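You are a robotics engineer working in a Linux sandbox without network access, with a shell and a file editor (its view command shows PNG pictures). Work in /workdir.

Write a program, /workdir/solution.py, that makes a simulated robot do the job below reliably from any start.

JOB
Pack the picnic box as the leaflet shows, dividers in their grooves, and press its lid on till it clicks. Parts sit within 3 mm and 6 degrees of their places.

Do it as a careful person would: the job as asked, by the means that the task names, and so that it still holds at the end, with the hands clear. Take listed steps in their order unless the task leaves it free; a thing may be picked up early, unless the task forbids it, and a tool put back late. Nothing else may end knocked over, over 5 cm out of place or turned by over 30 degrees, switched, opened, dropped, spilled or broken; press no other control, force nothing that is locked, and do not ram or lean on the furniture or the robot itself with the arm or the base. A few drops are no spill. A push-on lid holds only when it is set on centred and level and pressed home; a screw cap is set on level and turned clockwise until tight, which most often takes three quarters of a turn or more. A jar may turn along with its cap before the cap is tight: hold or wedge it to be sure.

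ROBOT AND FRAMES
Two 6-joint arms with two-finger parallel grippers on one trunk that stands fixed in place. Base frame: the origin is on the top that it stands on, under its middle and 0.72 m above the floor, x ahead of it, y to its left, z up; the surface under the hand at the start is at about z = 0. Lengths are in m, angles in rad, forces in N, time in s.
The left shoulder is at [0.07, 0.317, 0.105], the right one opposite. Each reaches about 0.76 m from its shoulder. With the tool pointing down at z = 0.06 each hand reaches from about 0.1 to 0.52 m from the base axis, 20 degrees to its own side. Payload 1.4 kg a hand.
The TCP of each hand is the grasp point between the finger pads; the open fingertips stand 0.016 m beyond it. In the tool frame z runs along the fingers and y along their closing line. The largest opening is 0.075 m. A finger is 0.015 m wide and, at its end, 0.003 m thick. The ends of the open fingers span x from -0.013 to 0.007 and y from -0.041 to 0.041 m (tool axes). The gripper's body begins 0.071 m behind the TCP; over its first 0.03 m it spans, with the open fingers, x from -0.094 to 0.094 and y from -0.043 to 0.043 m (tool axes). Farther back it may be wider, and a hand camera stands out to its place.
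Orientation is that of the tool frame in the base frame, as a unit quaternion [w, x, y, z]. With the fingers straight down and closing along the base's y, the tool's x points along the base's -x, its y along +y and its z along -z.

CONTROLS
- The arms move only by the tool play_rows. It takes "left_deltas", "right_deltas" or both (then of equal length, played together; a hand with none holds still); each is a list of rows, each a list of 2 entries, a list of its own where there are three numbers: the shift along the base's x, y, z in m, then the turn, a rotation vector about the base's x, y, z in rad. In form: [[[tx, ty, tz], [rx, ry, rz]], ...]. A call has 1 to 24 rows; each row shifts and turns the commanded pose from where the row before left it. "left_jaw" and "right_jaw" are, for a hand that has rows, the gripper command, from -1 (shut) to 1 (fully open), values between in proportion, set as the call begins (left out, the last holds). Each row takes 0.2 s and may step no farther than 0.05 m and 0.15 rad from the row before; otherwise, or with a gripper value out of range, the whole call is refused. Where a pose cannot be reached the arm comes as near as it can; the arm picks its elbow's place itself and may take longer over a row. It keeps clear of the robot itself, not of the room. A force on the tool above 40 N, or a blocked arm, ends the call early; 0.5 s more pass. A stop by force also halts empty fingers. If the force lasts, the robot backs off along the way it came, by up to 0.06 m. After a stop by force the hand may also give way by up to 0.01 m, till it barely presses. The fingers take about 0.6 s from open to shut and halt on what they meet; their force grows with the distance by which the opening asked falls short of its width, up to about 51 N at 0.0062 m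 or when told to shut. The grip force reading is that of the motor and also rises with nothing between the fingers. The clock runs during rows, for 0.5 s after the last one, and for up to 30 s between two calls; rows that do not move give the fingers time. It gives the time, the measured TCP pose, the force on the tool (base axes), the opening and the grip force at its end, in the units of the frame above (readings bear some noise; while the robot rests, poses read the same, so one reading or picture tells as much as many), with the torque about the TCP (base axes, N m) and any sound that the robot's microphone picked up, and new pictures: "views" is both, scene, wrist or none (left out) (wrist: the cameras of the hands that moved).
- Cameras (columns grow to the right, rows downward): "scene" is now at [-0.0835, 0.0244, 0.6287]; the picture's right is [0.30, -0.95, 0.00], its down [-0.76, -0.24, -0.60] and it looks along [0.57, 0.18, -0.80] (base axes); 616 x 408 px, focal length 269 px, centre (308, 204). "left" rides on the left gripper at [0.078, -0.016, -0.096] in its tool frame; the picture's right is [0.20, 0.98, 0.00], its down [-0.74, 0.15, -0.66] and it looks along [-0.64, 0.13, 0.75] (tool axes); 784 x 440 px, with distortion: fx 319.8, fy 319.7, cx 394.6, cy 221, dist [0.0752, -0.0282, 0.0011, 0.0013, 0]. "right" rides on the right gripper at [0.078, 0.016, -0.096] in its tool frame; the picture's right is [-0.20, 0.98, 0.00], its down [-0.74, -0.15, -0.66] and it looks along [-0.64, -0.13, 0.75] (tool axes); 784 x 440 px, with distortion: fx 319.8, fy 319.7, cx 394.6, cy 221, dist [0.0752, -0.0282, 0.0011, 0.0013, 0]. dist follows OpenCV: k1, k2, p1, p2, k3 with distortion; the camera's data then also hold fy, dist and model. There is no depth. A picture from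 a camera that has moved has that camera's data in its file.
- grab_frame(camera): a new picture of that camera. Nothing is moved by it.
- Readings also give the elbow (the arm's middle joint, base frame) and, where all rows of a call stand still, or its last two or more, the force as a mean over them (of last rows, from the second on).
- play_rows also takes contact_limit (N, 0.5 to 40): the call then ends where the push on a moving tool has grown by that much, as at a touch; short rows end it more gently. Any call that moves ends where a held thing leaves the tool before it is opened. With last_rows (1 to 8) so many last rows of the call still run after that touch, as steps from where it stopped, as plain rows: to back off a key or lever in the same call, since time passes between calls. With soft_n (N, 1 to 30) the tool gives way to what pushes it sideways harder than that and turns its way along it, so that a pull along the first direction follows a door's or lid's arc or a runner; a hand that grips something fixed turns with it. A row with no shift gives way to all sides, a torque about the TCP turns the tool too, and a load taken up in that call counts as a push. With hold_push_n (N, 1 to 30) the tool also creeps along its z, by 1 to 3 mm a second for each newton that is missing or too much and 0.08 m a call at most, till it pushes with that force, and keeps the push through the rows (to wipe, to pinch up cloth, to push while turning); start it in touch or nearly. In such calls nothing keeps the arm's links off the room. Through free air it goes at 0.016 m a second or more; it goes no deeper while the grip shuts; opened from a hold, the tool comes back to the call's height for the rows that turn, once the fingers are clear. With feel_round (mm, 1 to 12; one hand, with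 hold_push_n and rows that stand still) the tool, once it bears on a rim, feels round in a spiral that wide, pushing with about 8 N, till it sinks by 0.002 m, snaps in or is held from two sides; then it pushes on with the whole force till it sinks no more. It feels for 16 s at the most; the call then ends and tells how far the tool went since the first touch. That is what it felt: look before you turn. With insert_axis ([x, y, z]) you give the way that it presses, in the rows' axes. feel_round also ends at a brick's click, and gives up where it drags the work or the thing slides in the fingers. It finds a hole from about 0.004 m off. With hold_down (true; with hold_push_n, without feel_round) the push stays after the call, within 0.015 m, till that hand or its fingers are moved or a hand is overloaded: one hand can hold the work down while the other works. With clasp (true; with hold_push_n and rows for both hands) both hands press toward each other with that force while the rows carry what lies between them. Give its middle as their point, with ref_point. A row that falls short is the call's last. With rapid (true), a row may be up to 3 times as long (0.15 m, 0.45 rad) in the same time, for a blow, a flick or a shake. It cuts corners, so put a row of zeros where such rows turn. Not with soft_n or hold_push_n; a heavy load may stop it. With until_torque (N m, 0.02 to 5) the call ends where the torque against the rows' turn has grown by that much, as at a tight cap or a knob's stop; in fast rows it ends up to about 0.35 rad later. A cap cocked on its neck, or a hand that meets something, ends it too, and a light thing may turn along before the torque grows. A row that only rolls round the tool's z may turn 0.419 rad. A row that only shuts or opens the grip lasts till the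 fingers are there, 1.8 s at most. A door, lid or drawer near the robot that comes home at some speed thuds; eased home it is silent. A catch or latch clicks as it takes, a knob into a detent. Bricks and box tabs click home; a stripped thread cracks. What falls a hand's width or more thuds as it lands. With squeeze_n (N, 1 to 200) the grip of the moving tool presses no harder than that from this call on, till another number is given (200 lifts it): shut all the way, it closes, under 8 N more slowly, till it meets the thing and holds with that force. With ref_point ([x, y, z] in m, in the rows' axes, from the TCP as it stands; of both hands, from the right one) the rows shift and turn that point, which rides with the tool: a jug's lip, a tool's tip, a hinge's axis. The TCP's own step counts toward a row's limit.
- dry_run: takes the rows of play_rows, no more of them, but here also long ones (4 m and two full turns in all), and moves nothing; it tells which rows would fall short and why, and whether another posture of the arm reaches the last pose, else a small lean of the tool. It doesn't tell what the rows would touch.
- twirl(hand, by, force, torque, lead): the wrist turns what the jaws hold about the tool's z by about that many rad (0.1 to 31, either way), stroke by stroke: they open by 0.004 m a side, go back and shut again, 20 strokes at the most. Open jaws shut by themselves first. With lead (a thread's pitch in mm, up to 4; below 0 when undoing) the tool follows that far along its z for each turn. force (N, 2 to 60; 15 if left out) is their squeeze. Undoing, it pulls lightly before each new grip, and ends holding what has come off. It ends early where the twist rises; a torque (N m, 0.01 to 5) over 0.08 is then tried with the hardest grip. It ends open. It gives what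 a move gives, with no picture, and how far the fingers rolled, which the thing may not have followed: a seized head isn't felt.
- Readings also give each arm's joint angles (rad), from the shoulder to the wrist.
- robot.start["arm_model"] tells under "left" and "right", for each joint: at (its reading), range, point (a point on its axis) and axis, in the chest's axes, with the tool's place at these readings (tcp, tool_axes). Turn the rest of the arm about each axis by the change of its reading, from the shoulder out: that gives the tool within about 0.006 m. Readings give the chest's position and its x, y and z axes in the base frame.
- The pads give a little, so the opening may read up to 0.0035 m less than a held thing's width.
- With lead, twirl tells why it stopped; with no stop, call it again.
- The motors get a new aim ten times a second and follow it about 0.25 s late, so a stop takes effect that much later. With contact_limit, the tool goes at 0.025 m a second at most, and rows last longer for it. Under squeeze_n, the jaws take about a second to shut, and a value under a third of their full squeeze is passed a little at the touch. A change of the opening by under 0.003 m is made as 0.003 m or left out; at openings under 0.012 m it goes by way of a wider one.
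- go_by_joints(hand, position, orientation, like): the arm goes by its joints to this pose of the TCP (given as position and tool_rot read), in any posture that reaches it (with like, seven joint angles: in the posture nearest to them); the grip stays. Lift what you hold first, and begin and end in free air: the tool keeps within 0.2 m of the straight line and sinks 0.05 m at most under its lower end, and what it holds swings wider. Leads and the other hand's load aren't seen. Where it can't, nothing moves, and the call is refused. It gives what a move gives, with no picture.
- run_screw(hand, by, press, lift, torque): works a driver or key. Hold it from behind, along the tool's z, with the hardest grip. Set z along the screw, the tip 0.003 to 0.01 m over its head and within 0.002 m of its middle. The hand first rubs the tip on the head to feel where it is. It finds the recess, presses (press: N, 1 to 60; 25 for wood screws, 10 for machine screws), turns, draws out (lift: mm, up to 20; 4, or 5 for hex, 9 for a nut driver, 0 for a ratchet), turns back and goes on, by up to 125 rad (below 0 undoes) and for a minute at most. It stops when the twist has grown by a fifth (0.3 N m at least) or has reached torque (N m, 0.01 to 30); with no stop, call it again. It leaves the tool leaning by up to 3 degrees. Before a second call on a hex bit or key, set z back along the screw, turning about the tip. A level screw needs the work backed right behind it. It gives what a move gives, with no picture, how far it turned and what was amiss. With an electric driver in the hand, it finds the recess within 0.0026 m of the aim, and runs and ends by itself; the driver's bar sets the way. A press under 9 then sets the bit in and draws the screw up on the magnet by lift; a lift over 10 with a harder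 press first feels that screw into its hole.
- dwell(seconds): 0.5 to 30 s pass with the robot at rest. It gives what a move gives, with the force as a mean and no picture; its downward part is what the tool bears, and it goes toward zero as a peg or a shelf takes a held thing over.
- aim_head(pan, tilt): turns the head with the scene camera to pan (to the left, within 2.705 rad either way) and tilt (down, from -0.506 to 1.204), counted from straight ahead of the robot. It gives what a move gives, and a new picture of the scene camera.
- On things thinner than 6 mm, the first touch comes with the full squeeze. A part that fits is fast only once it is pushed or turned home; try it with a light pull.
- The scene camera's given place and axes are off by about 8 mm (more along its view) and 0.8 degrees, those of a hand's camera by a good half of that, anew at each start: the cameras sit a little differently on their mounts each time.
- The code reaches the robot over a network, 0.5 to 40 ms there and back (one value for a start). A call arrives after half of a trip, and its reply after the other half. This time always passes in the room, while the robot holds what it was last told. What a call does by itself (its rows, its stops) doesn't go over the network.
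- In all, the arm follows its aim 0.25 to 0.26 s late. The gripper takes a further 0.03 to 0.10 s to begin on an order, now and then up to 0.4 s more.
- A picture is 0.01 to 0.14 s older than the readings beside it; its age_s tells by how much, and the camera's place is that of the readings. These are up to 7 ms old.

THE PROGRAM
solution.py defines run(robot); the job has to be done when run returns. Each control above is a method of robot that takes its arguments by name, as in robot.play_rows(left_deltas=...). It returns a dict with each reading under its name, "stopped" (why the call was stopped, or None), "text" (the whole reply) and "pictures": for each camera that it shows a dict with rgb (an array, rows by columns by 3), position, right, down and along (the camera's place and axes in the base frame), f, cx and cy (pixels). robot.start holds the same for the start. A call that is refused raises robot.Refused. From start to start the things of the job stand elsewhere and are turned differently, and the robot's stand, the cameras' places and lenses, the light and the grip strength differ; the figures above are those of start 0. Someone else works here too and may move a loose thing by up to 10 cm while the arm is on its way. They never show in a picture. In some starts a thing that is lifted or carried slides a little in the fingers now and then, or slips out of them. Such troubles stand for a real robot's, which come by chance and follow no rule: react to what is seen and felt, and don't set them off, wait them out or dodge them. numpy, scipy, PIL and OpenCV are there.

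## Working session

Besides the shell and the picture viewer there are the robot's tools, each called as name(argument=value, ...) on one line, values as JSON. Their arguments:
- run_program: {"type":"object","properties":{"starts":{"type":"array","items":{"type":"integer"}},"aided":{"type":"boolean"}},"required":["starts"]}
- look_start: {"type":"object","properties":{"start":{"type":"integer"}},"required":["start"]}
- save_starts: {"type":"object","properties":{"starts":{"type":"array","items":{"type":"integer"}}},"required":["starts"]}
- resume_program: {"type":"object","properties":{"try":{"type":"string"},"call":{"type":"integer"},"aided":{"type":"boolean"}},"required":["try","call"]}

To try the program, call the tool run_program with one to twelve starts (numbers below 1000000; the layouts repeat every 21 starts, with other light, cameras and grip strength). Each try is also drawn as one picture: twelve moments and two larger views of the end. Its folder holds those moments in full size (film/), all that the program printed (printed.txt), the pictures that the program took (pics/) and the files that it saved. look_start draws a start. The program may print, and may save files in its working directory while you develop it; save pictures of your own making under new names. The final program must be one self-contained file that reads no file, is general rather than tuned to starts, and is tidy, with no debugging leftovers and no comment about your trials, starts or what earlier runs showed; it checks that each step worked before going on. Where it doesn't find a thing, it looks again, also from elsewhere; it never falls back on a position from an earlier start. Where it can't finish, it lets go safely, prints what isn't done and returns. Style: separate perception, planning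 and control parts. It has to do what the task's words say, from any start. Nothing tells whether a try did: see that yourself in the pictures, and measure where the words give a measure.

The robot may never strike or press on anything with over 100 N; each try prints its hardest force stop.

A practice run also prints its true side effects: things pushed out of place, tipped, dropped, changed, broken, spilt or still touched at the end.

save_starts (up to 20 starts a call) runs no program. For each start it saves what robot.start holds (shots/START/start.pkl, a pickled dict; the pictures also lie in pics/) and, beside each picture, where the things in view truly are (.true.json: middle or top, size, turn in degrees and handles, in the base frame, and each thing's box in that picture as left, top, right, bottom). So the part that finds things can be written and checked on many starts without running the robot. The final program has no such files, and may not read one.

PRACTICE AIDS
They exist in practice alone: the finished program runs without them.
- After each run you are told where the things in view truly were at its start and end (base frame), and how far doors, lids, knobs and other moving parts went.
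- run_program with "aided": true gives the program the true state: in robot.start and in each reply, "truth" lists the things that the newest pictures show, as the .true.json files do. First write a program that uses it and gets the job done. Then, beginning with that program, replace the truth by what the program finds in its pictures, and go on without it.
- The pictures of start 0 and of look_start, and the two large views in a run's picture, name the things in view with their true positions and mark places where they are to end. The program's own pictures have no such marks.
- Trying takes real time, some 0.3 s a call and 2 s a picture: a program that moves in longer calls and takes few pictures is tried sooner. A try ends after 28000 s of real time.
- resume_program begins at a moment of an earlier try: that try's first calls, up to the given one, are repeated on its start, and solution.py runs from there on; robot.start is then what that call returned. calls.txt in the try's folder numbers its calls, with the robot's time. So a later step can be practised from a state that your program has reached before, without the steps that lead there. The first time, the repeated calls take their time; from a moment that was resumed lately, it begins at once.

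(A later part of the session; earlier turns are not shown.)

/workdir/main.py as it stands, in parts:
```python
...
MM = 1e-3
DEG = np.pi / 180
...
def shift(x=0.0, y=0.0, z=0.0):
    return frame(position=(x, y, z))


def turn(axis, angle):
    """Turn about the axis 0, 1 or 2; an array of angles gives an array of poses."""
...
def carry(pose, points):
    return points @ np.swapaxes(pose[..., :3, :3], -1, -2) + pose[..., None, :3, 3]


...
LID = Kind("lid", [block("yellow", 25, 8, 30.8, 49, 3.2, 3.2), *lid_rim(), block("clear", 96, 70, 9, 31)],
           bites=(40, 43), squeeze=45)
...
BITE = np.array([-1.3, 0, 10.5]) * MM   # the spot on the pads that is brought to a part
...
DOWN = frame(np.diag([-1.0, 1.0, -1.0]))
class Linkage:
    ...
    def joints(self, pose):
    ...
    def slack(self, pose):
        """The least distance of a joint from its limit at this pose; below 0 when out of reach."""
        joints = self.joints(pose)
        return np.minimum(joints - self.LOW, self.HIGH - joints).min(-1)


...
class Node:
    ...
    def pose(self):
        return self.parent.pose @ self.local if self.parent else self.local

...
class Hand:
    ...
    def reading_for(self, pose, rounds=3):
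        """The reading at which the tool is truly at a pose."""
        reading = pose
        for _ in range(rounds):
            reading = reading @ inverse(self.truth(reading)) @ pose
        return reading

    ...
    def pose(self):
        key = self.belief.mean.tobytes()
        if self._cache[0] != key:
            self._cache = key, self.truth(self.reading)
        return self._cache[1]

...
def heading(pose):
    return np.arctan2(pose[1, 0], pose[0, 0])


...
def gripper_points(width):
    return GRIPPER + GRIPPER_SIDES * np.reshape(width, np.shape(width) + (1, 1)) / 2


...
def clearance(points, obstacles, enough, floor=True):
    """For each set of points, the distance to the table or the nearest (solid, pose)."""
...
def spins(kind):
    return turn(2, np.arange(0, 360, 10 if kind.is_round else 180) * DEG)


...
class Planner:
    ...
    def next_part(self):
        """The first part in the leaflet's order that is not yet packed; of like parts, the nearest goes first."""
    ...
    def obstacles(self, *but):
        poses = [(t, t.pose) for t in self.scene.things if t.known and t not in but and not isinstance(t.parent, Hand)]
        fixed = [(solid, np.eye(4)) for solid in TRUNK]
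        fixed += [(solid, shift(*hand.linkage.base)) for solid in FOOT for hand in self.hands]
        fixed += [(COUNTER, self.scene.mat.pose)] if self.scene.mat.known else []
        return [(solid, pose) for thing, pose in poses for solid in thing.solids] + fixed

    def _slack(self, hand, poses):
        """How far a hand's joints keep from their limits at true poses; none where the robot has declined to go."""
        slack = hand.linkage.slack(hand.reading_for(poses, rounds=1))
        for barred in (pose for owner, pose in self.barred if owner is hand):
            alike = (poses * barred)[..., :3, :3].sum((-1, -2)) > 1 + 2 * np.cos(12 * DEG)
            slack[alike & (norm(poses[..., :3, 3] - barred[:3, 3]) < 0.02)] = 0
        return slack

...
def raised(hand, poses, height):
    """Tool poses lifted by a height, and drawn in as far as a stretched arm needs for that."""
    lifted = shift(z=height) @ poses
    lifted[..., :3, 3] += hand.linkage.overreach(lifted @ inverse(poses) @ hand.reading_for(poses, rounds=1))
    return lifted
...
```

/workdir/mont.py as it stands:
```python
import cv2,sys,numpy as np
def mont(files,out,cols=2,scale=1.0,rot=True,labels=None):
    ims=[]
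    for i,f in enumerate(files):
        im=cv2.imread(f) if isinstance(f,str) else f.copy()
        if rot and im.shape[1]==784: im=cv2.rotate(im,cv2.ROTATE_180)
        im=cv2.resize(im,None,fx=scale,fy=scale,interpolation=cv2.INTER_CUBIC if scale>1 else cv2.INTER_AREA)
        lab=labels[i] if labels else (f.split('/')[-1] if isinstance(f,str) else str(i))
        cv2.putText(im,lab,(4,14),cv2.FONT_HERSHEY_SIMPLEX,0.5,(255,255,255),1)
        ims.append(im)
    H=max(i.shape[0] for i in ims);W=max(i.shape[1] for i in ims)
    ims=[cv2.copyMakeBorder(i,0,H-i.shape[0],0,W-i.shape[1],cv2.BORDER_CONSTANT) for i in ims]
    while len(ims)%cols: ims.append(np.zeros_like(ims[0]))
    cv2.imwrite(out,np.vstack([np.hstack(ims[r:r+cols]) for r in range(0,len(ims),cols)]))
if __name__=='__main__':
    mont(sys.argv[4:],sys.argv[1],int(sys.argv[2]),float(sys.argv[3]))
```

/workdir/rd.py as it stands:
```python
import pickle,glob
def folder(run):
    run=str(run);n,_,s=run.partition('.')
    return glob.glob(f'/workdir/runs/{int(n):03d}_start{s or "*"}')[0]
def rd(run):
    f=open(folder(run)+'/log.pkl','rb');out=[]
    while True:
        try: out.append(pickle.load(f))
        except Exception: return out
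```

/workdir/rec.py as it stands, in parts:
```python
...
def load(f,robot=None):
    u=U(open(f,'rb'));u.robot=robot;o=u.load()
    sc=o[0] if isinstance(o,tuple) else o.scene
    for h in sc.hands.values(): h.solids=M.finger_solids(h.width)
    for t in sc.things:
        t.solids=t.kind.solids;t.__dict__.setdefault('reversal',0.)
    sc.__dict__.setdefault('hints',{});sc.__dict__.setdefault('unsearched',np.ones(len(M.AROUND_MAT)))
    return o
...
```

```bash
cd /workdir; cat src/d_scene.py
```

```text
# ======================================================================================
# Perception: one joint belief about the arms, the cameras and the things
# ======================================================================================

class Belief:
    """A Gaussian over all the small errors; each user owns a slot of it."""

    def __init__(self):
        self.mean, self.cov = np.zeros(0), np.zeros((0, 0))

    def claim(self, sigma):
        slot = slice(len(self.mean), len(self.mean) + len(sigma))
        self.mean, self.cov = np.pad(self.mean, (0, len(sigma))), np.pad(self.cov, (0, len(sigma)))
        self.reset(slot, np.diag(sigma ** 2))
        return slot

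    def reset(self, slot, covariance):
        self.fade(slot, np.zeros(len(covariance)), covariance)

    def fade(self, slot, keep, covariance):
        self.mean[slot] *= keep
        self.cov[slot] *= keep[:, None]
        self.cov[:, slot] *= keep
        self.cov[slot, slot] += covariance

    def update(self, slopes, information, pull):
        """Take in evidence about slopes @ errors."""
        cross = self.cov @ slopes.T
        gain = cross @ np.linalg.inv(np.eye(len(pull)) + information @ slopes @ cross)
        self.mean += gain @ pull
        self.cov -= gain @ information @ cross.T
        self.cov = (self.cov + self.cov.T) / 2


class Node:
    """Something with an uncertain pose on its parent; without a parent it is on the table."""

    def __init__(self, belief, parent=None, base=None, sigma=np.zeros(6)):
        self.belief, self.parent, self.base = belief, parent, base
        self.slot = belief.claim(sigma)

    @property
    def local(self):
        return self.base @ twisted(self.belief.mean[self.slot])

    @property
    def pose(self):
        return self.parent.pose @ self.local if self.parent else self.local

    def slopes(self):
        """The twist of this node, about the base frame's origin, per error."""
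        slopes = self.parent.slopes() if self.parent else np.zeros((6, len(self.belief.mean)))
        slopes[:, self.slot] += adjoint(self.pose)
        return slopes


class Thing(Node):
    """A part or an obstacle. It is known once found, and sure once seen from close by."""

    def __init__(self, belief, kind):
        super().__init__(belief)
        self.kind, self.solids = kind, kind.solids
        self.sure, self.seen, self.missed = False, -1, -1
        self.packed = False     # checked in its place, and left alone since
        self.reversal = 0.0     # the evidence that its top is where its foot is believed to be

    @property
    def known(self):
        return self.base is not None

    @property
    def lost(self):
        return not self.known or self.missed > self.seen

    @property
    def toppled(self):
        return abs(self.pose[2, 2]) < 0.5

    @property
    def middle(self):
        return (self.pose @ shift(*self.kind.middle))[:3, 3]

    def put(self, pose, sigma, parent=None):
        """Start afresh at a pose, with deviations about the middle in the parent's axes."""
        self.parent, self.base = parent, inverse(parent.pose) @ pose if parent else pose
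        self.belief.reset(self.slot, doubt(self.kind, self.base, sigma))
        self.solids = self.kind.solids

    def squash(self, factor):
        """Note that the fingers which hold it press it thinner by a factor."""
        axis = self.local[1, :3]
        warp = frame(np.eye(3) + (factor - 1) * np.outer(axis, axis), self.kind.middle)
        self.solids = [solid.warped(warp @ shift(*-self.kind.middle)) for solid in self.kind.solids]

    def reconsider(self):
        """Swap a toppled thing's top and foot if the evidence says so, and tell whether it did."""
        swap = self.reversal > 0 and self.toppled
        if swap:
            self.put(self.pose @ self.kind.flip, spread(0.7, 2), self.parent)
            self.reversal *= -1
        return swap

    def loosen(self, sigma):
        self.belief.fade(self.slot, np.ones(6), doubt(self.kind, self.base, sigma))


def doubt(kind, pose, sigma):
    change = adjoint(frame(pose[:3, :3].T, kind.middle))
    return change @ np.diag(sigma ** 2) @ change.T


class Hand:
    """Where a tool truly is: its reading, bent by joint offsets, sag, play and the arm's footing."""

    PLAY = np.full(6, 0.2 * DEG)
    MASSES = np.array([1.2, 1.0, 0.4, 1.2])     # upper arm, forearm, wrist, gripper
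    SHARES = np.array([[0, .5, .5, 0, 0, 0], [0, 0, .5, .5, 0, 0], [0, 0, 0, 1, 0, 0], [0, 0, 0, 0, 0, 1]])
    BORNE = np.arange(6)[:, None] <= np.array([1, 2, 3, 5])

    def __init__(self, belief, name, start):
        self.belief, self.name, self.parent = belief, name, None
        self.linkage = Linkage(start["arm_model"][name])
        self.footing = belief.claim(spread(7, 0.8))
        self.offsets = belief.claim(np.full(6, 1.5 * DEG))
        self.softness = belief.claim(np.array([0, 3, 4, 10, 10, 10]) * 1e-3)
        self.play = belief.claim(self.PLAY)
        self.joints = self.width = self.held = self.girth = None
        self.read(start)
        mount = inverse(self.reading) @ camera_pose(start["pictures"][name])
        self.camera = Node(belief, self, mount, spread(3.3, 0.4))

    def read(self, reply):
        w, *xyz = reply[self.name + "_tool_rot"]
        self.reading = frame(Rotation.from_quat([*xyz, w]).as_matrix(), reply[self.name + "_position"])
        self.force, self.grip = np.array(reply[self.name + "_wrist_force"]), reply[self.name + "_gripper_force"]
        joints, width = self.linkage.joints(self.reading), reply[self.name + "_grip_width"]
        if self.joints is not None:
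            moved = (abs(joints - self.joints) - 0.0005).clip(0)
            keep = np.exp(-moved / 0.08)
            self.belief.fade(self.play, keep, np.diag(self.PLAY ** 2 * (1 - keep ** 2 + 0.3 * moved.any())))
        if self.width is None or abs(width - self.width) > 0.25 * MM:
            self.width, self.solids = width, finger_solids(width)
        self.joints = joints
        self.axes, self.loads = self._mechanics(joints)
        self._cache = None, None

    def _mechanics(self, joints):
        """The joints' unit twists and the torque that gravity puts on each."""
        links = self.linkage.links(joints)
        points = np.stack([link[..., :3, 3] for link in links], -2)
        axes = np.stack([link[..., :3, axis] for link, axis in zip(links, Linkage.AXES)], -2)
        weights = self.SHARES @ points
        weights[..., 3, :] -= 0.07 * axes[..., 5, :]
        levers = weights[..., None, :, :] - points[..., None, :]
        torques = 9.8 * (levers[..., 0] * axes[..., 1:2] - levers[..., 1] * axes[..., 0:1])
        return np.concatenate([np.cross(points, axes), axes], -1), (torques * self.BORNE) @ self.MASSES

    def truth(self, reading):
        """The true tool pose at a reading, or at a stack of them."""
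        mean, joints = self.belief.mean, self.linkage.joints(reading)
        bent = joints + mean[self.offsets] + mean[self.play] + mean[self.softness] * self._mechanics(joints)[1]
        base = shift(*self.linkage.base)
        footing = base @ twisted(mean[self.footing]) @ inverse(base)
        return footing @ self.linkage.tool(bent) @ inverse(self.linkage.tool(joints)) @ reading

    def reading_for(self, pose, rounds=3):
        """The reading at which the tool is truly at a pose."""
        reading = pose
        for _ in range(rounds):
            reading = reading @ inverse(self.truth(reading)) @ pose
        return reading

    @property
    def pose(self):
        key = self.belief.mean.tobytes()
        if self._cache[0] != key:
            self._cache = key, self.truth(self.reading)
        return self._cache[1]

    def slopes(self):
        slopes = np.zeros((6, len(self.belief.mean)))
        slopes[:, self.footing] = adjoint(shift(*self.linkage.base))
        slopes[:, self.offsets] = slopes[:, self.play] = self.axes.T
        slopes[:, self.softness] = self.axes.T * self.loads
        return slopes


def camera_pose(data):
    axes = np.array([data["right"], data["down"], data["along"]], float).T
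    return frame(Rotation.from_matrix(axes).as_matrix(), data["position"])


def heading(pose):
    return np.arctan2(pose[1, 0], pose[0, 0])


def resting(kind, pose, point):
    """The pose moved so that the thing rests on the level of a point, with its middle above that point."""
    points = carry(pose, kind.points)
    middle = carry(pose, kind.middle[None])[0]
    return shift(point[0] - middle[0], point[1] - middle[1], point[2] - points[:, 2].min()) @ pose


def in_sight(kind):
    """How far the hand's camera is trusted with each way of shifting in the fingers.

    It sees a divider edge on, and a squashed cake's outline hardly tells how it leans.
    """
    return np.array([0.2, 1, 0.5, 1, 0.05, 1] if kind in DIVIDERS else [0.7, 1, 1, 1, 0.25, 1] if kind in CAKES else [1] * 6)


def pinched(kind, held, planned):
    """A thing's pose in the tool's frame once the pads have centred it and turned it flat against them."""
    axis = held[:3, :3] @ planned[1, :3]
    if kind.is_round:
        axis = np.array([0, 1, 0]) - held[:3, 2] * held[1, 2]
    swing = np.cross(axis / norm(axis), (0, 1, 0))
    held = shift(*BITE) @ twisted(np.r_[0, 0, 0, swing]) @ shift(*-BITE) @ held
    return shift(y=-carry(held, kind.middle[None])[0, 1]) @ held


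class Scene:
    """Finds and follows everything on the table in the pictures it is given."""

    def __init__(self, start):
        self.belief = belief = Belief()
        self.hands = {name: Hand(belief, name, start) for name in HANDS}
        self.cameras = {name: hand.camera for name, hand in self.hands.items()}
        self.cameras["scene"] = Node(belief, sigma=spread(np.array([8, 8, 14]), 0.9))
        self.gains = dict.fromkeys(self.cameras, np.array([0.95, 1.0, 1.12]))
        self.mat, self.box, self.leaflet, self.rack, self.cloth, self.lid = (
            Thing(belief, kind) for kind in (MAT, BOX, LEAFLET, RACK, CLOTH, LID))
        self.parts = [Thing(belief, kind) for kind, *_ in PLAN]
        self.things = [self.mat, self.box, *self.parts, self.lid, self.leaflet, self.rack, self.cloth]
        self.count, self.focus = 0, None
        self.hints = {}         # by kind, the points where the scene camera has seen its paint
        self.unsearched = np.ones(len(AROUND_MAT))      # the odds that a missing thing has been overlooked there
        self.phantoms = []      # (kind, point) that a close look did not bear out

    def read(self, reply):
        for hand in self.hands.values():
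            hand.read(reply)

    def take(self, hand, thing, planned, width, pose=None):
        """Note that a hand has closed on a thing of some width, about as planned (thing in the tool's frame)."""
        held = pinched(thing.kind, inverse(hand.pose) @ (thing.pose if pose is None else pose), planned)
        turns = np.array([2, 3, 2]) if thing.kind.small else np.array([0.7, 0.7, 0.4])
        thing.put(hand.pose @ held, spread(np.array([1.2, 0.3, 0.7]), turns) * in_sight(thing.kind), hand)
        hand.held, hand.girth = thing, width

    def seat(self, hand, level):
        """Note that what a hand holds has been pushed flat against the floor of the box."""
        thing = hand.held
        there = inverse(self.box.pose) @ thing.pose
        pose = self.box.pose @ resting(thing.kind, turn(2, heading(there)), (*carry(there, thing.kind.middle[None])[0, :2], level))
        self.take(hand, thing, inverse(hand.pose) @ pose, hand.girth, pose)

    def leave(self, hand, parent, level):
        """Note that a hand has let go of what it held, on a level in the box or on the table."""
        thing, hand.held = hand.held, None
        pose, sigma = thing.pose, spread(2, 4)
        if abs(pose[2, 2]) > 0.9:
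            upright = turn(2, heading(pose)) @ turn(0, np.pi * (pose[2, 2] < 0))
            pose = resting(thing.kind, upright, (*thing.middle[:2], level))
            sigma = spread(np.array([1.5, 1.5, 0.4]), np.array([1.2, 1.2, 3]) * (1 if thing.kind.small else 0.4))
        thing.put(pose, sigma, parent)
        if parent:
            self.jostle()

    def lose(self, thing):
        """Note that a thing is no longer where it was believed to be."""
        if isinstance(thing.parent, Hand):
            thing.parent.held = None
            thing.put(resting(thing.kind, thing.pose, thing.middle * (1, 1, 0)), spread(20, 20))
        if thing.sure:
            self.unsearched = 1 + 9.0 * (norm(carry(self.mat.pose, AROUND_MAT) - thing.middle) < 0.13)
        thing.sure, thing.seen, thing.missed = False, -1, self.count

    def refute(self, thing):
        """Note that what was taken for a thing from afar is something else."""
        self.phantoms.append((thing.kind, thing.middle))
        self.lose(thing)
        if thing is not self.box:
            thing.parent = thing.base = None

    def shows(self, thing):
        """Whether the last picture showed a thing where it is now believed to be."""
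        return thing.seen == self.count

    def jostle(self):
        """Allow for the box, and for what is in it, having been touched."""
        self.box.loosen(spread(np.array([0.6, 0.6, 0]), np.array([0, 0, 0.3])))
        for thing in self.parts:
            if thing.parent is self.box and thing.kind.small:
                thing.loosen(spread(np.array([0.4, 0.4, 0.1]), np.array([0.3, 0.3, 1])))

    def observe(self, name, data):
        """Update the belief with one picture."""
        self.count += 1
        for hand, thing in ((hand, hand.held) for hand in self.hands.values() if hand.held):
            thing.loosen(spread(np.array([0.2, 0.05, 0.2]), np.array([0.1, 0.5, 0.1])) * in_sight(thing.kind))
            if not thing.kind.squeeze:
                thing.squash(np.clip((hand.width + 0.4 * MM) / hand.girth, 0.6, 1) ** (0.5 if thing.kind in CAKES else 1))
        self.picture, self.camera = Picture(data, self.gains[name]), self.cameras[name]
        self.close = name != "scene"
        self.fits = []  #DEV
        if not self.close:
            self.camera.base = camera_pose(data)
            if not self.mat.known:
                self._find_mat()
        if not self.mat.known or (self.close and not self.leaflet.known):
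            return
        if self._balance(name):
            self.picture = Picture(data, self.gains[name])
        self._calibrate()
        self._regain()
        for thing in (self.mat, self.box, *self.parts, self.lid):
            if thing.known and (thing.sure or (not thing.lost and (not self.close or thing in (self.mat, self.box)))):
                self._follow(thing)
        if not self.close and not self.leaflet.known:
            self._find_surroundings()
        sought = [t for t in (self.box, self.lid, *self.parts)
                  if (t.lost or (self.close and not t.sure)) and not isinstance(t.parent, Hand)]
        for kind in dict.fromkeys(t.kind for t in sought):
            self._search([t for t in sought if t.kind is kind])
< truncated lines 326-437 >
...(-2, 0), (0, 2), (0, -2))]
        if thing is self.box and self.close:    # its rims have several edges side by side
            starts += [pose @ shift(x * MM, y * MM) for x, y in ((0, 0), (3, 0), (-3, 0), (0, 3), (0, -3))]
        best, puff = None, 4 if thing.kind in CAKES and isinstance(thing.parent, Hand) else 0.25
        for match in filter(None, (fit(self.picture, thing.solids, pose, covariance, others, s, puff=puff) for s in starts)):
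            if best is None or match.support > best.support + 0.015:
                best = match
            if best.support > 0.965:
                break
        return best

    def _slacks(self, thing):
        """The ways in which a thing may have strayed unnoticed, each with the support below which it is tried."""
        if thing is self.box:
            return [(spread(np.array([k, k, 0.3]), np.array([0.3, 0.3, 1.5 + k / 4])), 0.88) for k in (3, 22)]
        if isinstance(thing.parent, Hand):
            return [(spread(np.array([k / 2, 0.3, k]), np.array([0.5, 6, 0.5])) * in_sight(thing.kind), 0.8) for k in (3, 7)]
        flat, at_stake = np.array([1, 1, 0.05, 0.03, 0.03, 1]), thing is self.focus
        if thing.parent is self.box and thing.kind.small:
            return [(flat * spread(3, 6), 0.7), (spread(4, 10), 0.5 * at_stake)]
        if thing is self.mat or (thing.kind in DIVIDERS and thing.parent is self.box):
            return [(spread(3, 6), 0.7 * at_stake)]
        level, bound = flat if thing.kind in DIVIDERS else 1, 0.75 if thing.kind.small else 0.88
        return [(level * spread(3, 6), bound), (level * spread(9, 14), bound * at_stake)]

    def _follow(self, thing):
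        kind = thing.kind
        distance = norm(thing.middle - self.camera.pose[:3, 3])
        if (thing.packed and kind.small) or (thing.sure and not self.close) or (self.close and distance > 0.26 + 2 * kind.radius):
            return
        others, strayed = self._others(thing), np.zeros(6)
        match = self._track(thing, others)
        steady = thing.parent is not None and kind is not LID
        for slack, bound in self._slacks(thing):
            if match and match.support < bound and match.count > 24 and self.close:
                wider, gain = self._track(thing, others, slack), (1.5 if steady else 1.1) / np.sqrt(match.count)
                if wider and wider.support > max(0.65, match.support + gain) and wider.count > 0.7 * match.count:
                    match, strayed = wider, slack
                    self.fits.append(("WIDE", None))  #DEV
        self.fits.append((kind.name, match))  #DEV
        if match and match.support > (0.35 if kind is MAT and not self.close else 0.45 if isinstance(thing.parent, Hand) else 0.55):
            thing.loosen(strayed + spread(0.08, 0.2) * kind.small)
            pose, slopes, _ = self._relation(thing)
            self._accept(match, slopes, pose, kind.middle, kind.radius)
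            thing.seen, thing.sure = self.count, thing.sure or self.close
        elif match and match.count > (45 if steady else 30) and match.support < 0.3 and not thing.packed:
            thing.missed = self.count

    def _weigh_ends(self, thing):
        """What the picture says for a toppled thing being the other way round."""
        kind, pose = thing.kind, self._relation(thing)[0]
        if kind is OMELETTE:
            return swirl_score(self.picture, pose @ kind.flip) - swirl_score(self.picture, pose)
        loose, others = doubt(kind, np.eye(4), spread(1.5, 8)), self._others(thing)
        believed, turned = (fit(self.picture, kind.solids, way, loose, others) for way in (pose, pose @ kind.flip))
        slope = np.clip(thing.pose[2, 2], -0.15, 0.15) * (kind in CAKES)    # a cake's narrower top lies lower
        return slope + (turned.snugness - believed.snugness if believed and turned else 0)

    # ---- finding things ---------------------------------------------------------------

    def _find_mat(self):
        """The mat is the cool rectangle on the warm table that bears the box; its y axis points ahead."""
        cell, (_, saturation, value) = 0.005, self.picture.hsv
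        span = np.arange(-200, 201) * cell
        grid = np.stack(np.meshgrid(span, span, [MAT.height]), -1)[:, :, 0]
        pixels = self.picture.pixels(carry(inverse(self.camera.pose), grid))
        coolness = probe((1 - saturation / 0.35).clip(0, 1) * (value > 0.25), pixels) * self.picture.shows(pixels)
        yellow = probe(self.picture.paint("yellow"), pixels) * self.picture.shows(pixels)
        length, width = np.round(2 * MAT.half / cell).astype(int)
        best = 0.25, None
        for yaw in range(-180, 0, 3):
            spin = cv2.getRotationMatrix2D((200, 200), yaw, 1)
            plan, box = (cv2.warpAffine(image.astype("f4"), spin, image.shape) for image in (coolness, yellow))
            band, ends = cv2.blur(plan, (length, 5)), cv2.blur(plan, (5, width))
            sides = np.maximum(*(np.roll(band, k * (width // 2 + 3), 0) for k in (-1, 1)))
            ends = np.maximum(*(np.roll(ends, k * (length // 2 + 3), 1) for k in (-1, 1)))
            borne = cv2.dilate(cv2.blur(box, (30, 22)), np.ones((width // 3, length // 2)))
            score = (cv2.blur(plan, (length, width)) - 0.7 * sides - 0.3 * ends) * (borne / 0.6).clip(0, 1)
            row, column = np.unravel_index(score.argmax(), score.shape)
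            if score.max() > best[0]:
                best = score.max(), turn(2, yaw * DEG) @ shift(span[column], span[row])
        print(best[0]) if PRINT else 0  #DEV
        if best[1] is not None:
            self.mat.put(best[1], spread(np.array([20, 20, 0.1]), np.array([0.01, 0.01, 3])))

    def on_mat(self, point):
        """How far a point lies inside the mat's edge, seen from above."""
        return (MAT.half - abs(carry(inverse(self.mat.pose), np.atleast_2d(point))[:, :2])).min(1)

    def level(self, point):
        return MAT.height * np.clip(0.5 + self.on_mat(point)[0] / 0.03, 0, 1)

    def in_box(self, point):
        return self.box.known and (abs(carry(inverse(self.box.pose), point[None])[0, :2]) < BOX.half).all()

    def _rest(self, kind, lean, yaw, point):
        """The pose, and the doubt about it, of a thing at rest with its middle over a point."""
        inside, boxed = self.on_mat(point)[0], kind is not BOX and self.in_box(point)
        astride = abs(inside) < (kind.radius + 10 * MM if kind.small else 25 * MM)
        level = RACK_FLOOR if kind in DIVIDERS and not boxed else self.level(point)
        level += boxed * (BOX.height - 4 * MM if kind is LID else FLOOR)
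        pose = resting(kind, turn(2, yaw) @ turn(1, lean * DEG), (point[0], point[1], level))
        tilt = 12 if lean or boxed or (astride and kind.small) else 3 if astride or kind.small else 0.3
        return pose, spread(np.array([10, 10, 10 if boxed else 3 if astride else 0.5]), np.array([tilt, tilt, 12]))

    def _candidates(self, kind, wanted):
        """Points over which lies a patch of a kind's topmost paint that nothing else accounts for."""
        mark, size = kind.mark, np.sort(kind.mark.high - kind.mark.low)
        view = inverse(self.camera.pose)
        screen = [(LEAFLET.solids[0], view @ self.leaflet.pose)]
        if not self.close and kind is ROLL:     # the arms are black and white too
            screen += self._limbs()
        owners = [(solid, view @ other.pose) for other in self.things
                  if not other.lost and other not in wanted and any(s.paint == mark.paint for s in other.solids)
                  and not (kind is LID and self.close and self.in_box(other.middle))
                  for solid in other.solids if solid.paint != "clear"]
        mask = self.picture.paint(mark.paint) > 0.5
        for points, area in self._blobs(mask, mark.centre[2] + 4 * MM, 40 if self.close else 3):
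            point, seen = points.mean(0), carry(view, points)
            u, v, _ = carry(inverse(self.mat.pose), point[None])[0]
            if (0.08 < area / (size[1] * size[2]) < 3 and abs(u) < 0.6 and -0.4 < v < 0.3
                    and 0.06 < min(norm(point - hand.linkage.base) for hand in self.hands.values()) < 0.85
                    and norm(point[:2]) > 65 * MM
                    and not (self.cloth.known and norm((point - self.cloth.middle)[:2]) < 0.055)
                    and (not self.close or norm(seen.mean(0)) < 0.3 + kind.radius)
                    and hidden(seen, screen, 3 * MM).mean() < 0.5 and hidden(2 * seen, owners, 2 * MM).mean() < 0.6):
                yield point

    def _recognise(self, kind, point, others):
        """Try a kind over a point in each of its ways of resting; gives the best (merit, pose, sigma, match)."""
        view, eye = inverse(self.camera.pose), self.camera.pose[:3, 3]
        reach = np.clip(kind.radius * self.picture.focal[0] / norm(carry(view, point[None])[0]) / 2, 3, 30)
        trials, found = [], []
        for lean in (0, *kind.topples):
            step = 15 if not kind.small else 30 if self.close else 45
            yaws = range(-90, 90, step) if not kind.is_round else range(0, 360, step) if lean else [0]
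            for yaw in yaws:
                pose, sigma = self._rest(kind, lean, heading(self.mat.pose) + yaw * DEG, point)
                mark = carry(pose, kind.mark.centre[None])[0]
                pose[:3, 3] += eye + (point - eye) * (mark[2] - eye[2]) / (point[2] - eye[2]) - mark
                slid, score = slide_onto(self.picture, kind.solids, view @ pose, others, reach)
                trials.append((score + 0.1 * (lean == 0), pose, sigma, slid))
        for score, pose, sigma, slid in sorted(trials, key=lambda trial: -trial[0])[:4 if self.close else 2]:
            if kind in DIVIDERS and self.close and abs(slid[:3, 1] @ slid[:3, 3]) < 0.25 * norm(slid[:3, 3]):
                break   # seen end on, its ends are too easily mistaken
            slopes = adjoint(inverse(pose)) @ self.camera.slopes()
            covariance = doubt(kind, pose, sigma) + slopes @ self.belief.cov @ slopes.T
            match = fit(self.picture, kind.solids, view @ pose, covariance, others, slid) if score > 0.15 else None
            if match and match.count > 20 and match.contrast > 0.3:
                found.append((match.support + match.contrast + 0.05 * (pose[2, 2] > 0.9), pose, sigma, match))
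        return max(found, key=lambda entry: entry[0], default=(0,))

    def _worth_a_try(self, point, wanted):
        """A patch is examined if it lies where a wanted thing should be, or could be in the hand's way."""
        if not self.close and any(kind is wanted[0].kind and norm((p - point)[:2]) < 0.03 for kind, p in self.phantoms):
            return False
        if any(t.known and norm((t.middle - point)[:2]) < 25 * MM + t.kind.radius / 3 for t in wanted):
            return True
        lost = [t for t in wanted if t.lost]
        if self.box in lost:
            return True
        if self.focus in lost:
            return self.close or self.focus.parent is self.box or not self.in_box(point)
        handy = not self.close or norm((self.camera.parent.pose[:3, 3] - point)[:2]) < 0.12
        return bool(lost) and handy and not self.in_box(point)

    def _search(self, wanted):
        """Look for things of one kind that are unknown, gone from their place or not yet seen from close by."""
        kind, others = wanted[0].kind, self._others(*wanted)
        points = [point for point in self._candidates(kind, wanted) if self._worth_a_try(point, wanted)]
        if kind.mark.blends and self.close and self.focus in wanted and self.focus.parent is self.box:
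            points += [self.focus.middle + (x, y, 0) for x, y in itertools.product((0, -0.02, 0.02), repeat=2)]
        if self.close and self.focus in wanted and not self.focus.lost:
            points.append(carry(self.focus.pose, kind.mark.centre[None])[0])
        found = [self._recognise(kind, point, others) for point in points]
        if not self.close:
            self.hints.setdefault(kind, []).extend(points)
        taken = [t.middle for t in self.parts if t.kind is kind and not t.lost and t not in wanted]
        for merit, pose, sigma, match in sorted((f for f in found if f[0] > 1.0), key=lambda entry: -entry[0]):
            middle = (self.camera.pose @ match.pose @ shift(*kind.middle))[:3, 3]
            there = [t for t in wanted if t.known and norm(t.middle - middle) < 15 * MM + kind.radius]
            lost = [t for t in wanted if t.lost]
            thing = min(there or lost, key=lambda t: norm(t.middle - middle) if t.known else 0.12, default=None)
            if thing and all(norm(middle - other) > min(kind.half) for other in taken):
                self.fits.append((kind.name + " found %.2f" % merit, match))  #DEV
                thing.put(pose, sigma, self.box if kind is not BOX and self.in_box(middle) else None)
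                self._accept(match, self._relation(thing)[1], inverse(self.camera.pose) @ pose, kind.middle, kind.radius)
                thing.seen, thing.missed, thing.reversal = self.count, -1, 0.0
                thing.sure = self.close and (thing is self.focus and match.support > 0.92 if kind in DIVIDERS else match.support > 0.75)
                wanted.remove(thing)
                taken.append(middle)

    def _note_searched(self):
        points = carry(inverse(self.camera.pose) @ self.mat.pose, AROUND_MAT)
        shown = self.picture.shows(self.picture.pixels(points), 25) & (points[:, 2] > 0)
        shown &= ~hidden(points, self._others() + ([] if self.close else self._limbs()), 10 * MM)
        self.unsearched[shown] *= np.where(norm(points[shown]) < 0.28, 0.1, 1) if self.close else 0.65

    def _find_surroundings(self):
        """The leaflet leans behind the mat, and a cloth may lie near it."""
        behind, sigma = self.mat.pose @ shift(y=0.18) @ turn(0, -30 * DEG), spread(np.array([15, 15, 1]), 1)
        match = fit(self.picture, LEAFLET.solids, inverse(self.camera.pose) @ behind, doubt(LEAFLET, behind, sigma), [])
        self.fits.append(("leaflet", match))  #DEV
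        self.leaflet.put(self.camera.pose @ match.pose if match and match.support > 0.5 else behind, sigma, self.mat)
        patches = [(area, points.mean(0)) for points, area in self._blobs(self.picture.paint("teal") > 0.5, 0.025, 60)
                   if self.on_mat(points.mean(0))[0] > -0.3]
        if patches:
            self.cloth.put(shift(*max(patches, key=lambda patch: patch[0])[1][:2]), spread(5, 1), self.mat)

    def _find_rack(self):
        """The rack lies under the two dividers while they stand side by side."""
        long, short = self.parts[:2]
        if long.known and short.known and not (long.parent or short.parent) and norm(long.middle - short.middle) < 0.06:
            x, y, _ = (long.middle + short.middle) / 2
            self.rack.put(shift(x, y, MAT.height) @ turn(2, heading(long.pose)), spread(1, 1), self.mat)
            self.rack.sure = long.sure and short.sure
```

```bash
cd /workdir; cat > a.py <<'E'
import rec,main as M,numpy as np
from main import *
np.set_printoptions(precision=3)
pk=rec.load('runs/033_start19/snap/cp0211.pkl');sc=pk.scene;pl=pk.planner
r=pl.next_part();h=sc.hands['left']
print('reading vs true',h.reading[:3,3],h.pose[:3,3])
def scan(thing,ways,gap=3.5*MM):
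    out=[];kind=thing.kind
    for pitch,offset,bite,side,roll in ways:
        tool=(shift(offset * MM, 0, bite * MM) @ turn(2, side * DEG) @ turn(0, roll * DEG) @ turn(1, -pitch * DEG)@ DOWN @ shift(*-BITE))
        skew = abs((side + 45) % 90 - 45)
        heights, halves = kind.solids[0].layers.T[[0, 1 if side > 45 else 2]]
        width = 2 * np.interp(np.linspace(bite - 5.5, bite + 12) * MM, heights, halves).max()+0.6*MM*skew
        tools=spins(kind)@tool;poses=thing.pose@tools
        s0=pl._slack(h,poses);s1=pl._slack(h,raised(h,poses,0.045))+.03
        k=np.minimum(s0,s1).argmax()
        own = [(solid, thing.pose) for solid in thing.solids[1:] if thing.kind is LID]
        room=clearance(carry(poses[k],gripper_points(width+2*gap))[None],pl.obstacles(thing)+own,10*MM)[0]
        j=h.linkage.joints(h.reading_for(poses[k]))
        out.append((pitch,offset,bite,side,roll,round(s0[k],3),round(s1[k],3),round(room*1e3,1),j.round(2)))
    return out
print('roll',r.middle,r.pose[:3,2])
for o in scan(r,itertools.product((47,53,57,62,68),(0,-9),(25,),(0,),(0,-14,14))): print(o)
print('lid',sc.lid.middle,sc.lid.pose[:3,2],heading(sc.lid.pose)/DEG)
for o in scan(sc.lid,itertools.product((47,54,59,63),(0,),(43,),(90,67,113),(0,))): print(o)
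E
python3 a.py; python3 rv.py 33.19 1 784 440 187 211 2>&1 | tail -3; cat replay.py
```

```text
"""replay.py run [first last] : rerun the perception over a run's log, from the checkpoint before first"""
import sys,glob,time,pickle,rec
import main as M
from main import *
from rd import rd,folder
NAME={'roll':'seaweed rice roll','blue cup':'fluted cup','red cup':'fluted cup','pink cake':'rice cake','green cake':'rice cake','omelette':'omelette slice','bottle':'sauce bottle','lid':'snap lid','box':'picnic box'}
def replay(run,last=9999,first=0):
    d=folder(run);L=rd(run);sc=None
    cp=max([int(f[-8:-4]) for f in glob.glob(d+'/snap/cp*.pkl') if int(f[-8:-4])<=first],default=0)
    def look(n):
        for f in glob.glob(f'{d}/snap/{n:04d}?.pkl'):
            yield rec.load(f)
    if cp: sc=rec.load(f'{d}/snap/cp{cp:04d}.pkl').scene
    for n,name,kw,r in L:
        if n>last: return
        if cp and n<=cp: continue
        if name=='event':
            getattr(sc,kw)(*[sc.things[v] if k=='T' else sc.hands[v] if k=='H' else v for k,v in r]);continue
        if name=='start':
            s=int(d.split('start')[-1]);old,nm,data,tr=next(look(0));st=dict(r);st['pictures']={}
            for h in HANDS:
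                P=old.hands[h].reading@old.hands[h].camera.base;st['pictures'][h]=dict(right=P[:3,0],down=P[:3,1],along=P[:3,2],position=P[:3,3])
            sc=Scene(st)
        elif name not in('grab_frame','dry_run'): sc.read(r)
        for old,nm,data,truth in look(n):
            sc.focus=None if old.focus is None else sc.things[old.things.index(old.focus)]
            sc.parts[:]=[sc.things[old.things.index(t)] for t in old.parts]
            t=time.time();sc.observe(nm,data);sc.dt=time.time()-t;yield n,nm,sc,truth
def short(k): return k if k=='WIDE' else ''.join(w[0] for w in k.split()[:2]).upper()+'*'*('found' in k) if ' ' in k.split(' found')[0] else k.split()[0][:3]+'*'*('found' in k)
def inbox(sc,t,truth):
    """estimated and true middle in the box frame, mm"""
    b=[x for x in truth or [] if x['name']=='picnic box']
    if not b or not t.known: return None
    B=shift(*b[0]['centre'][:2],.006)@turn(2,b[0]['yaw']*DEG);e=carry(inverse(sc.box.pose),t.middle[None])[0]
    c=[(carry(inverse(B),np.array([x['centre']]))[0],x) for x in truth if x['name']==NAME.get(t.kind.name,t.kind.name)]
    if not c: return None
    p,x=min(c,key=lambda q:norm(q[0]-e));return e*1e3,p*1e3,x
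def fmt(v): return '('+' '.join('%.1f'%x for x in v)+')'
if __name__=='__main__':
    a=[int(x) for x in sys.argv[2:]]+[0,9999][len(sys.argv)-2:]
    for n,nm,sc,truth in replay(sys.argv[1],a[1],a[0]):
        if n>=a[0]:
            t=sc.focus;q=t and t is not sc.box and inbox(sc,t,truth)
            ex=f" {'H' if isinstance(t.parent,Hand) else 'B' if t.parent else 'T'} err{fmt(q[0]-q[1])} true{fmt(q[1])} t{np.arccos(min(1,abs(t.pose[2,2])))/DEG:.0f}/{q[2]['tilt']}" if q else ''
            print(n,nm[0]+ex,' '.join(f'{short(k)}{m.support*100:.0f}' if m else k for k,m in sc.fits if (m or k=='WIDE') and k!='mat'),flush=True)Traceback (most recent call last):
  File "/workdir/a.py", line 4, in <module>
    pk=rec.load('runs/033_start19/snap/cp0211.pkl');sc=pk.scene;pl=pk.planner
  File "/workdir/rec.py", line 22, in load
    u=U(open(f,'rb'));u.robot=robot;o=u.load()
        ~~~~^^^^^^^^
FileNotFoundError: [Errno 2] No such file or directory: 'runs/033_start19/snap/cp0211.pkl'
```

```bash
cd /workdir; sed -i 's/cp0211/cp0208/' a.py; python3 a.py
```

```text
reading vs true [0.673 0.463 0.09 ] [0.658 0.458 0.095]
roll [0.647 0.653 0.019] [0.179 0.166 0.97 ]
(47, 0, 25, 0, 0, np.float64(-0.21), np.float64(-0.002), np.float64(10.0), array([ 0.68,  1.38,  0.24,  1.58, -0.79, -1.23]))
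(47, 0, 25, 0, -14, np.float64(-0.21), np.float64(-0.035), np.float64(10.0), array([ 0.69,  1.4 ,  0.24,  1.61, -0.83, -0.97]))
(47, 0, 25, 0, 14, np.float64(-0.21), np.float64(-0.127), np.float64(10.0), array([ 0.69,  1.39,  0.24,  1.7 , -0.84, -1.74]))
(47, -9, 25, 0, 0, np.float64(-0.21), np.float64(-0.015), np.float64(10.0), array([ 0.69,  1.38,  0.24,  1.59, -0.79, -1.24]))
(47, -9, 25, 0, -14, np.float64(-0.21), np.float64(-0.049), np.float64(10.0), array([ 0.7 ,  1.39,  0.24,  1.63, -0.82, -0.99]))
(47, -9, 25, 0, 14, np.float64(-0.21), np.float64(-0.14), np.float64(10.0), array([ 0.7 ,  1.39,  0.24,  1.72, -0.84, -1.76]))
(53, 0, 25, 0, 0, np.float64(-0.21), np.float64(0.048), np.float64(10.0), array([ 0.7 ,  1.39,  0.24,  1.54, -0.89, -1.22]))
(53, 0, 25, 0, -14, np.float64(-0.21), np.float64(0.055), np.float64(9.9), array([ 0.71,  1.4 ,  0.24,  1.54, -0.91, -0.93]))
(53, 0, 25, 0, 14, np.float64(-0.21), np.float64(0.068), np.float64(10.0), array([ 0.7 ,  1.38,  0.24,  1.53, -0.91, -1.51]))
(53, -9, 25, 0, 0, np.float64(-0.21), np.float64(0.032), np.float64(10.0), array([ 0.71,  1.39,  0.24,  1.56, -0.89, -1.24]))
(53, -9, 25, 0, -14, np.float64(-0.21), np.float64(0.038), np.float64(10.0), array([ 0.72,  1.4 ,  0.24,  1.55, -0.91, -0.95]))
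(53, -9, 25, 0, 14, np.float64(-0.21), np.float64(0.051), np.float64(10.0), array([ 0.71,  1.38,  0.24,  1.55, -0.91, -1.53]))
(57, 0, 25, 0, 0, np.float64(-0.21), np.float64(0.086), np.float64(6.7), array([ 0.71,  1.4 ,  0.24,  1.51, -0.96, -1.21]))
(57, 0, 25, 0, -14, np.float64(-0.21), np.float64(-0.129), np.float64(2.5), array([ 0.72,  1.43,  0.24,  1.72, -1.  , -1.21]))
(57, 0, 25, 0, 14, np.float64(-0.21), np.float64(0.07), np.float64(5.9), array([ 0.71,  1.4 ,  0.24,  1.53, -0.98, -1.53]))
(57, -9, 25, 0, 0, np.float64(-0.21), np.float64(0.067), np.float64(7.0), array([ 0.72,  1.4 ,  0.24,  1.53, -0.96, -1.23]))
(57, -9, 25, 0, -14, np.float64(-0.21), np.float64(-0.148), np.float64(2.8), array([ 0.73,  1.43,  0.24,  1.74, -1.  , -1.23]))
(57, -9, 25, 0, 14, np.float64(-0.21), np.float64(0.051), np.float64(5.8), array([ 0.73,  1.4 ,  0.24,  1.55, -0.98, -1.55]))
(62, 0, 25, 0, 0, np.float64(-0.21), np.float64(0.141), np.float64(-6.5), array([ 0.73,  1.41,  0.24,  1.47, -1.04, -1.19]))
(62, 0, 25, 0, -14, np.float64(-0.21), np.float64(-0.073), np.float64(-9.5), array([ 0.73,  1.44,  0.24,  1.67, -1.08, -1.18]))
(62, 0, 25, 0, 14, np.float64(-0.21), np.float64(0.069), np.float64(-7.6), array([ 0.73,  1.41,  0.24,  1.54, -1.07, -1.56]))
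(62, -9, 25, 0, 0, np.float64(-0.21), np.float64(0.118), np.float64(-6.1), array([ 0.74,  1.41,  0.24,  1.49, -1.04, -1.22]))
(62, -9, 25, 0, -14, np.float64(-0.21), np.float64(-0.096), np.float64(-9.2), array([ 0.75,  1.44,  0.24,  1.69, -1.08, -1.21]))
(62, -9, 25, 0, 14, np.float64(-0.21), np.float64(0.046), np.float64(-7.6), array([ 0.74,  1.41,  0.24,  1.56, -1.07, -1.58]))
(68, 0, 25, 0, 0, np.float64(-0.21), np.float64(0.222), np.float64(-22.0), array([ 0.74,  1.43,  0.24,  1.4 , -1.14, -1.15]))
(68, 0, 25, 0, -14, np.float64(-0.21), np.float64(0.014), np.float64(-23.6), array([ 0.75,  1.45,  0.24,  1.6 , -1.17, -1.14]))
(68, 0, 25, 0, 14, np.float64(-0.21), np.float64(0.057), np.float64(-23.4), array([ 0.75,  1.44,  0.24,  1.56, -1.17, -1.6 ]))
(68, -9, 25, 0, 0, np.float64(-0.095), np.float64(0.258), np.float64(10.0), array([0.54, 1.27, 0.42, 0.54, 0.  , 0.06]))
(68, -9, 25, 0, -14, np.float64(0.051), np.float64(0.259), np.float64(6.4), array([0.54, 1.22, 0.53, 0.47, 0.08, 0.36]))
(68, -9, 25, 0, 14, np.float64(0.061), np.float64(0.26), np.float64(5.3), array([ 0.54,  1.22,  0.54,  0.46, -0.07, -0.23]))
lid [0.732 0.483 0.03 ] [0.028 0.003 1.   ] 142.15104071846528
(47, 0, 43, 90, 0, np.float64(-0.21), np.float64(0.226), np.float64(3.3), array([0.18, 1.31, 0.24, 0.98, 0.53, 0.57]))
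(47, 0, 43, 67, 0, np.float64(-0.21), np.float64(0.227), np.float64(3.3), array([0.23, 1.31, 0.24, 0.86, 0.22, 0.21]))
(47, 0, 43, 113, 0, np.float64(-0.21), np.float64(0.224), np.float64(3.3), array([0.14, 1.32, 0.24, 1.25, 0.76, 1.04]))
(54, 0, 43, 90, 0, np.float64(-0.21), np.float64(0.228), np.float64(3.2), array([0.16, 1.33, 0.24, 0.85, 0.6 , 0.52]))
(54, 0, 43, 67, 0, np.float64(-0.21), np.float64(0.227), np.float64(3.2), array([0.22, 1.33, 0.24, 0.71, 0.25, 0.19]))
(54, 0, 43, 113, 0, np.float64(-0.21), np.float64(0.226), np.float64(3.2), array([0.12, 1.34, 0.24, 1.16, 0.87, 1.  ]))
(59, 0, 43, 90, 0, np.float64(-0.21), np.float64(0.228), np.float64(3.3), array([0.14, 1.35, 0.24, 0.74, 0.65, 0.48]))
(59, 0, 43, 67, 0, np.float64(-0.21), np.float64(0.245), np.float64(3.3), array([0.21, 1.35, 0.24, 0.61, 0.26, 0.17]))
(59, 0, 43, 113, 0, np.float64(-0.21), np.float64(0.227), np.float64(3.3), array([0.1 , 1.35, 0.24, 1.08, 0.95, 0.96]))
(63, 0, 43, 90, 0, np.float64(-0.21), np.float64(0.228), np.float64(3.4), array([0.13, 1.37, 0.24, 0.64, 0.69, 0.44]))
(63, 0, 43, 67, 0, np.float64(-0.142), np.float64(0.255), np.float64(3.4), array([0.21, 1.3 , 0.38, 0.44, 0.28, 0.16]))
(63, 0, 43, 113, 0, np.float64(-0.21), np.float64(0.228), np.float64(3.4), array([0.09, 1.37, 0.24, 1.01, 1.01, 0.92]))
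```

View /workdir/v/a.png

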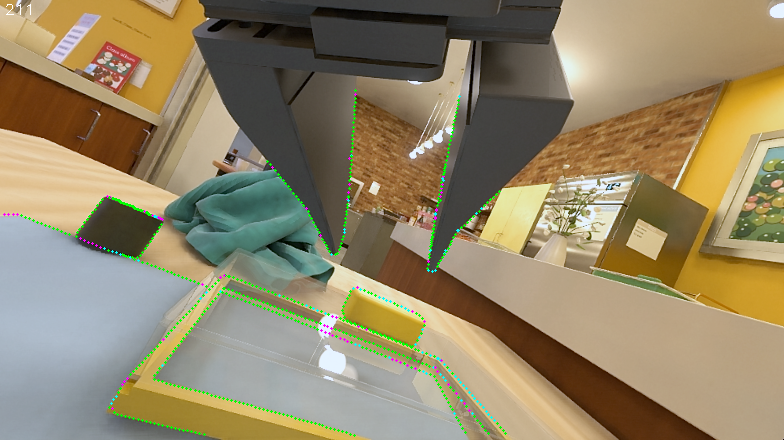

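```bash
cd /workdir; cat > a.py <<'E'
import rec,main as M,numpy as np
from main import *
np.set_printoptions(precision=3,linewidth=200)
pk=rec.load('runs/033_start19/snap/cp0208.pkl');sc=pk.scene;pl=pk.planner
h=sc.hands['left'];L=h.linkage
def maxreach(kind,way,yaw,level=0.003):
    pitch,offset,bite,side,roll=way
    tool=(shift(offset * MM, 0, bite * MM) @ turn(2, side * DEG) @ turn(0, roll * DEG) @ turn(1, -pitch * DEG)@ DOWN @ shift(*-BITE))
    ds=np.arange(0.62,0.78,0.001)
    poses=np.array([shift(L.base[0]+d,L.base[1],level)@turn(2,yaw*DEG) for d in ds])[:,None]@spins(kind)@tool
    ok=(L.slack(poses)>0.04).any(1)
    low=carry(shift(z=level)@tool,gripper_points(0.04))[:,2].min()
    return (ds[ok].max() if ok.any() else 0),low
for way in [(63,0,43,0,0),(63,-15,43,0,0),(63,-15,43,15,0),(63,-15,43,27,0),(63,-19,43,27,0),(63,-15,43,36,0),(63,0,43,90,0),(63,0,43,67,0),(63,0,43,58,0),(65,0,45,67,0),(66,0,46,67,0),(65,-15,45,27,0)]:
    r=[maxreach(LID,way,-y) for y in (0,15,30,40,45,50,55,60,70,80,90)]
    print(way,np.array([x[0] for x in r]),'low %.1f'%(r[0][1]*1e3))
E
python3 a.py; grep -n "lid" runs/033_start8/dev.txt | grep -i "pick\|bring\|setback" ; python3 lg.py 33.8 33.15 33.4
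```

```text
(63, 0, 43, 0, 0) [0.727 0.72  0.699 0.678 0.665 0.649 0.631 0.    0.    0.    0.   ] low 7.8
(63, -15, 43, 0, 0) [0.742 0.734 0.711 0.687 0.672 0.655 0.635 0.    0.    0.    0.   ] low 7.8
(63, -15, 43, 15, 0) [0.735 0.741 0.732 0.718 0.708 0.697 0.684 0.669 0.631 0.    0.   ] low 7.8
(63, -15, 43, 27, 0) [0.72  0.737 0.739 0.732 0.726 0.719 0.71  0.699 0.672 0.636 0.   ] low 7.8
(63, -19, 43, 27, 0) [0.724 0.741 0.743 0.735 0.729 0.721 0.712 0.7   0.672 0.635 0.   ] low 7.8
(63, -15, 43, 36, 0) [0.702 0.728 0.739 0.737 0.734 0.729 0.723 0.715 0.694 0.666 0.629] low 7.8
(63, 0, 43, 90, 0) [0.    0.    0.    0.649 0.665 0.678 0.69  0.699 0.715 0.724 0.727] low 7.8
(63, 0, 43, 67, 0) [0.    0.642 0.685 0.705 0.712 0.718 0.722 0.725 0.726 0.722 0.711] low 7.8
(63, 0, 43, 58, 0) [0.    0.67  0.703 0.717 0.722 0.725 0.726 0.727 0.722 0.712 0.696] low 7.8
(65, 0, 45, 67, 0) [0.    0.647 0.691 0.711 0.718 0.724 0.728 0.731 0.732 0.728 0.717] low 4.5
(66, 0, 46, 67, 0) [0.    0.65  0.694 0.713 0.721 0.727 0.731 0.734 0.735 0.731 0.719] low 2.8
(65, -15, 45, 27, 0) [0.726 0.743 0.745 0.738 0.732 0.725 0.716 0.705 0.677 0.641 0.   ] low 4.5
550: 464  607.2  1360 pick lid left [6.  3.4] [724.9 486.7  30.7] tilt 63 False
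577: 486  632.3  1413 pick lid left [0.9 4.6] [513.1 472.4  30.6] tilt 20 TrueTraceback (most recent call last):
  File "/workdir/lg.py", line 3, in <module>
    n,_,s=sys.argv[1].partition('.');a=[int(x) for x in sys.argv[2:]]+[0,99999][len(sys.argv)-2:]
                                        ~~~^^^
ValueError: invalid literal for int() with base 10: '33.15'
```

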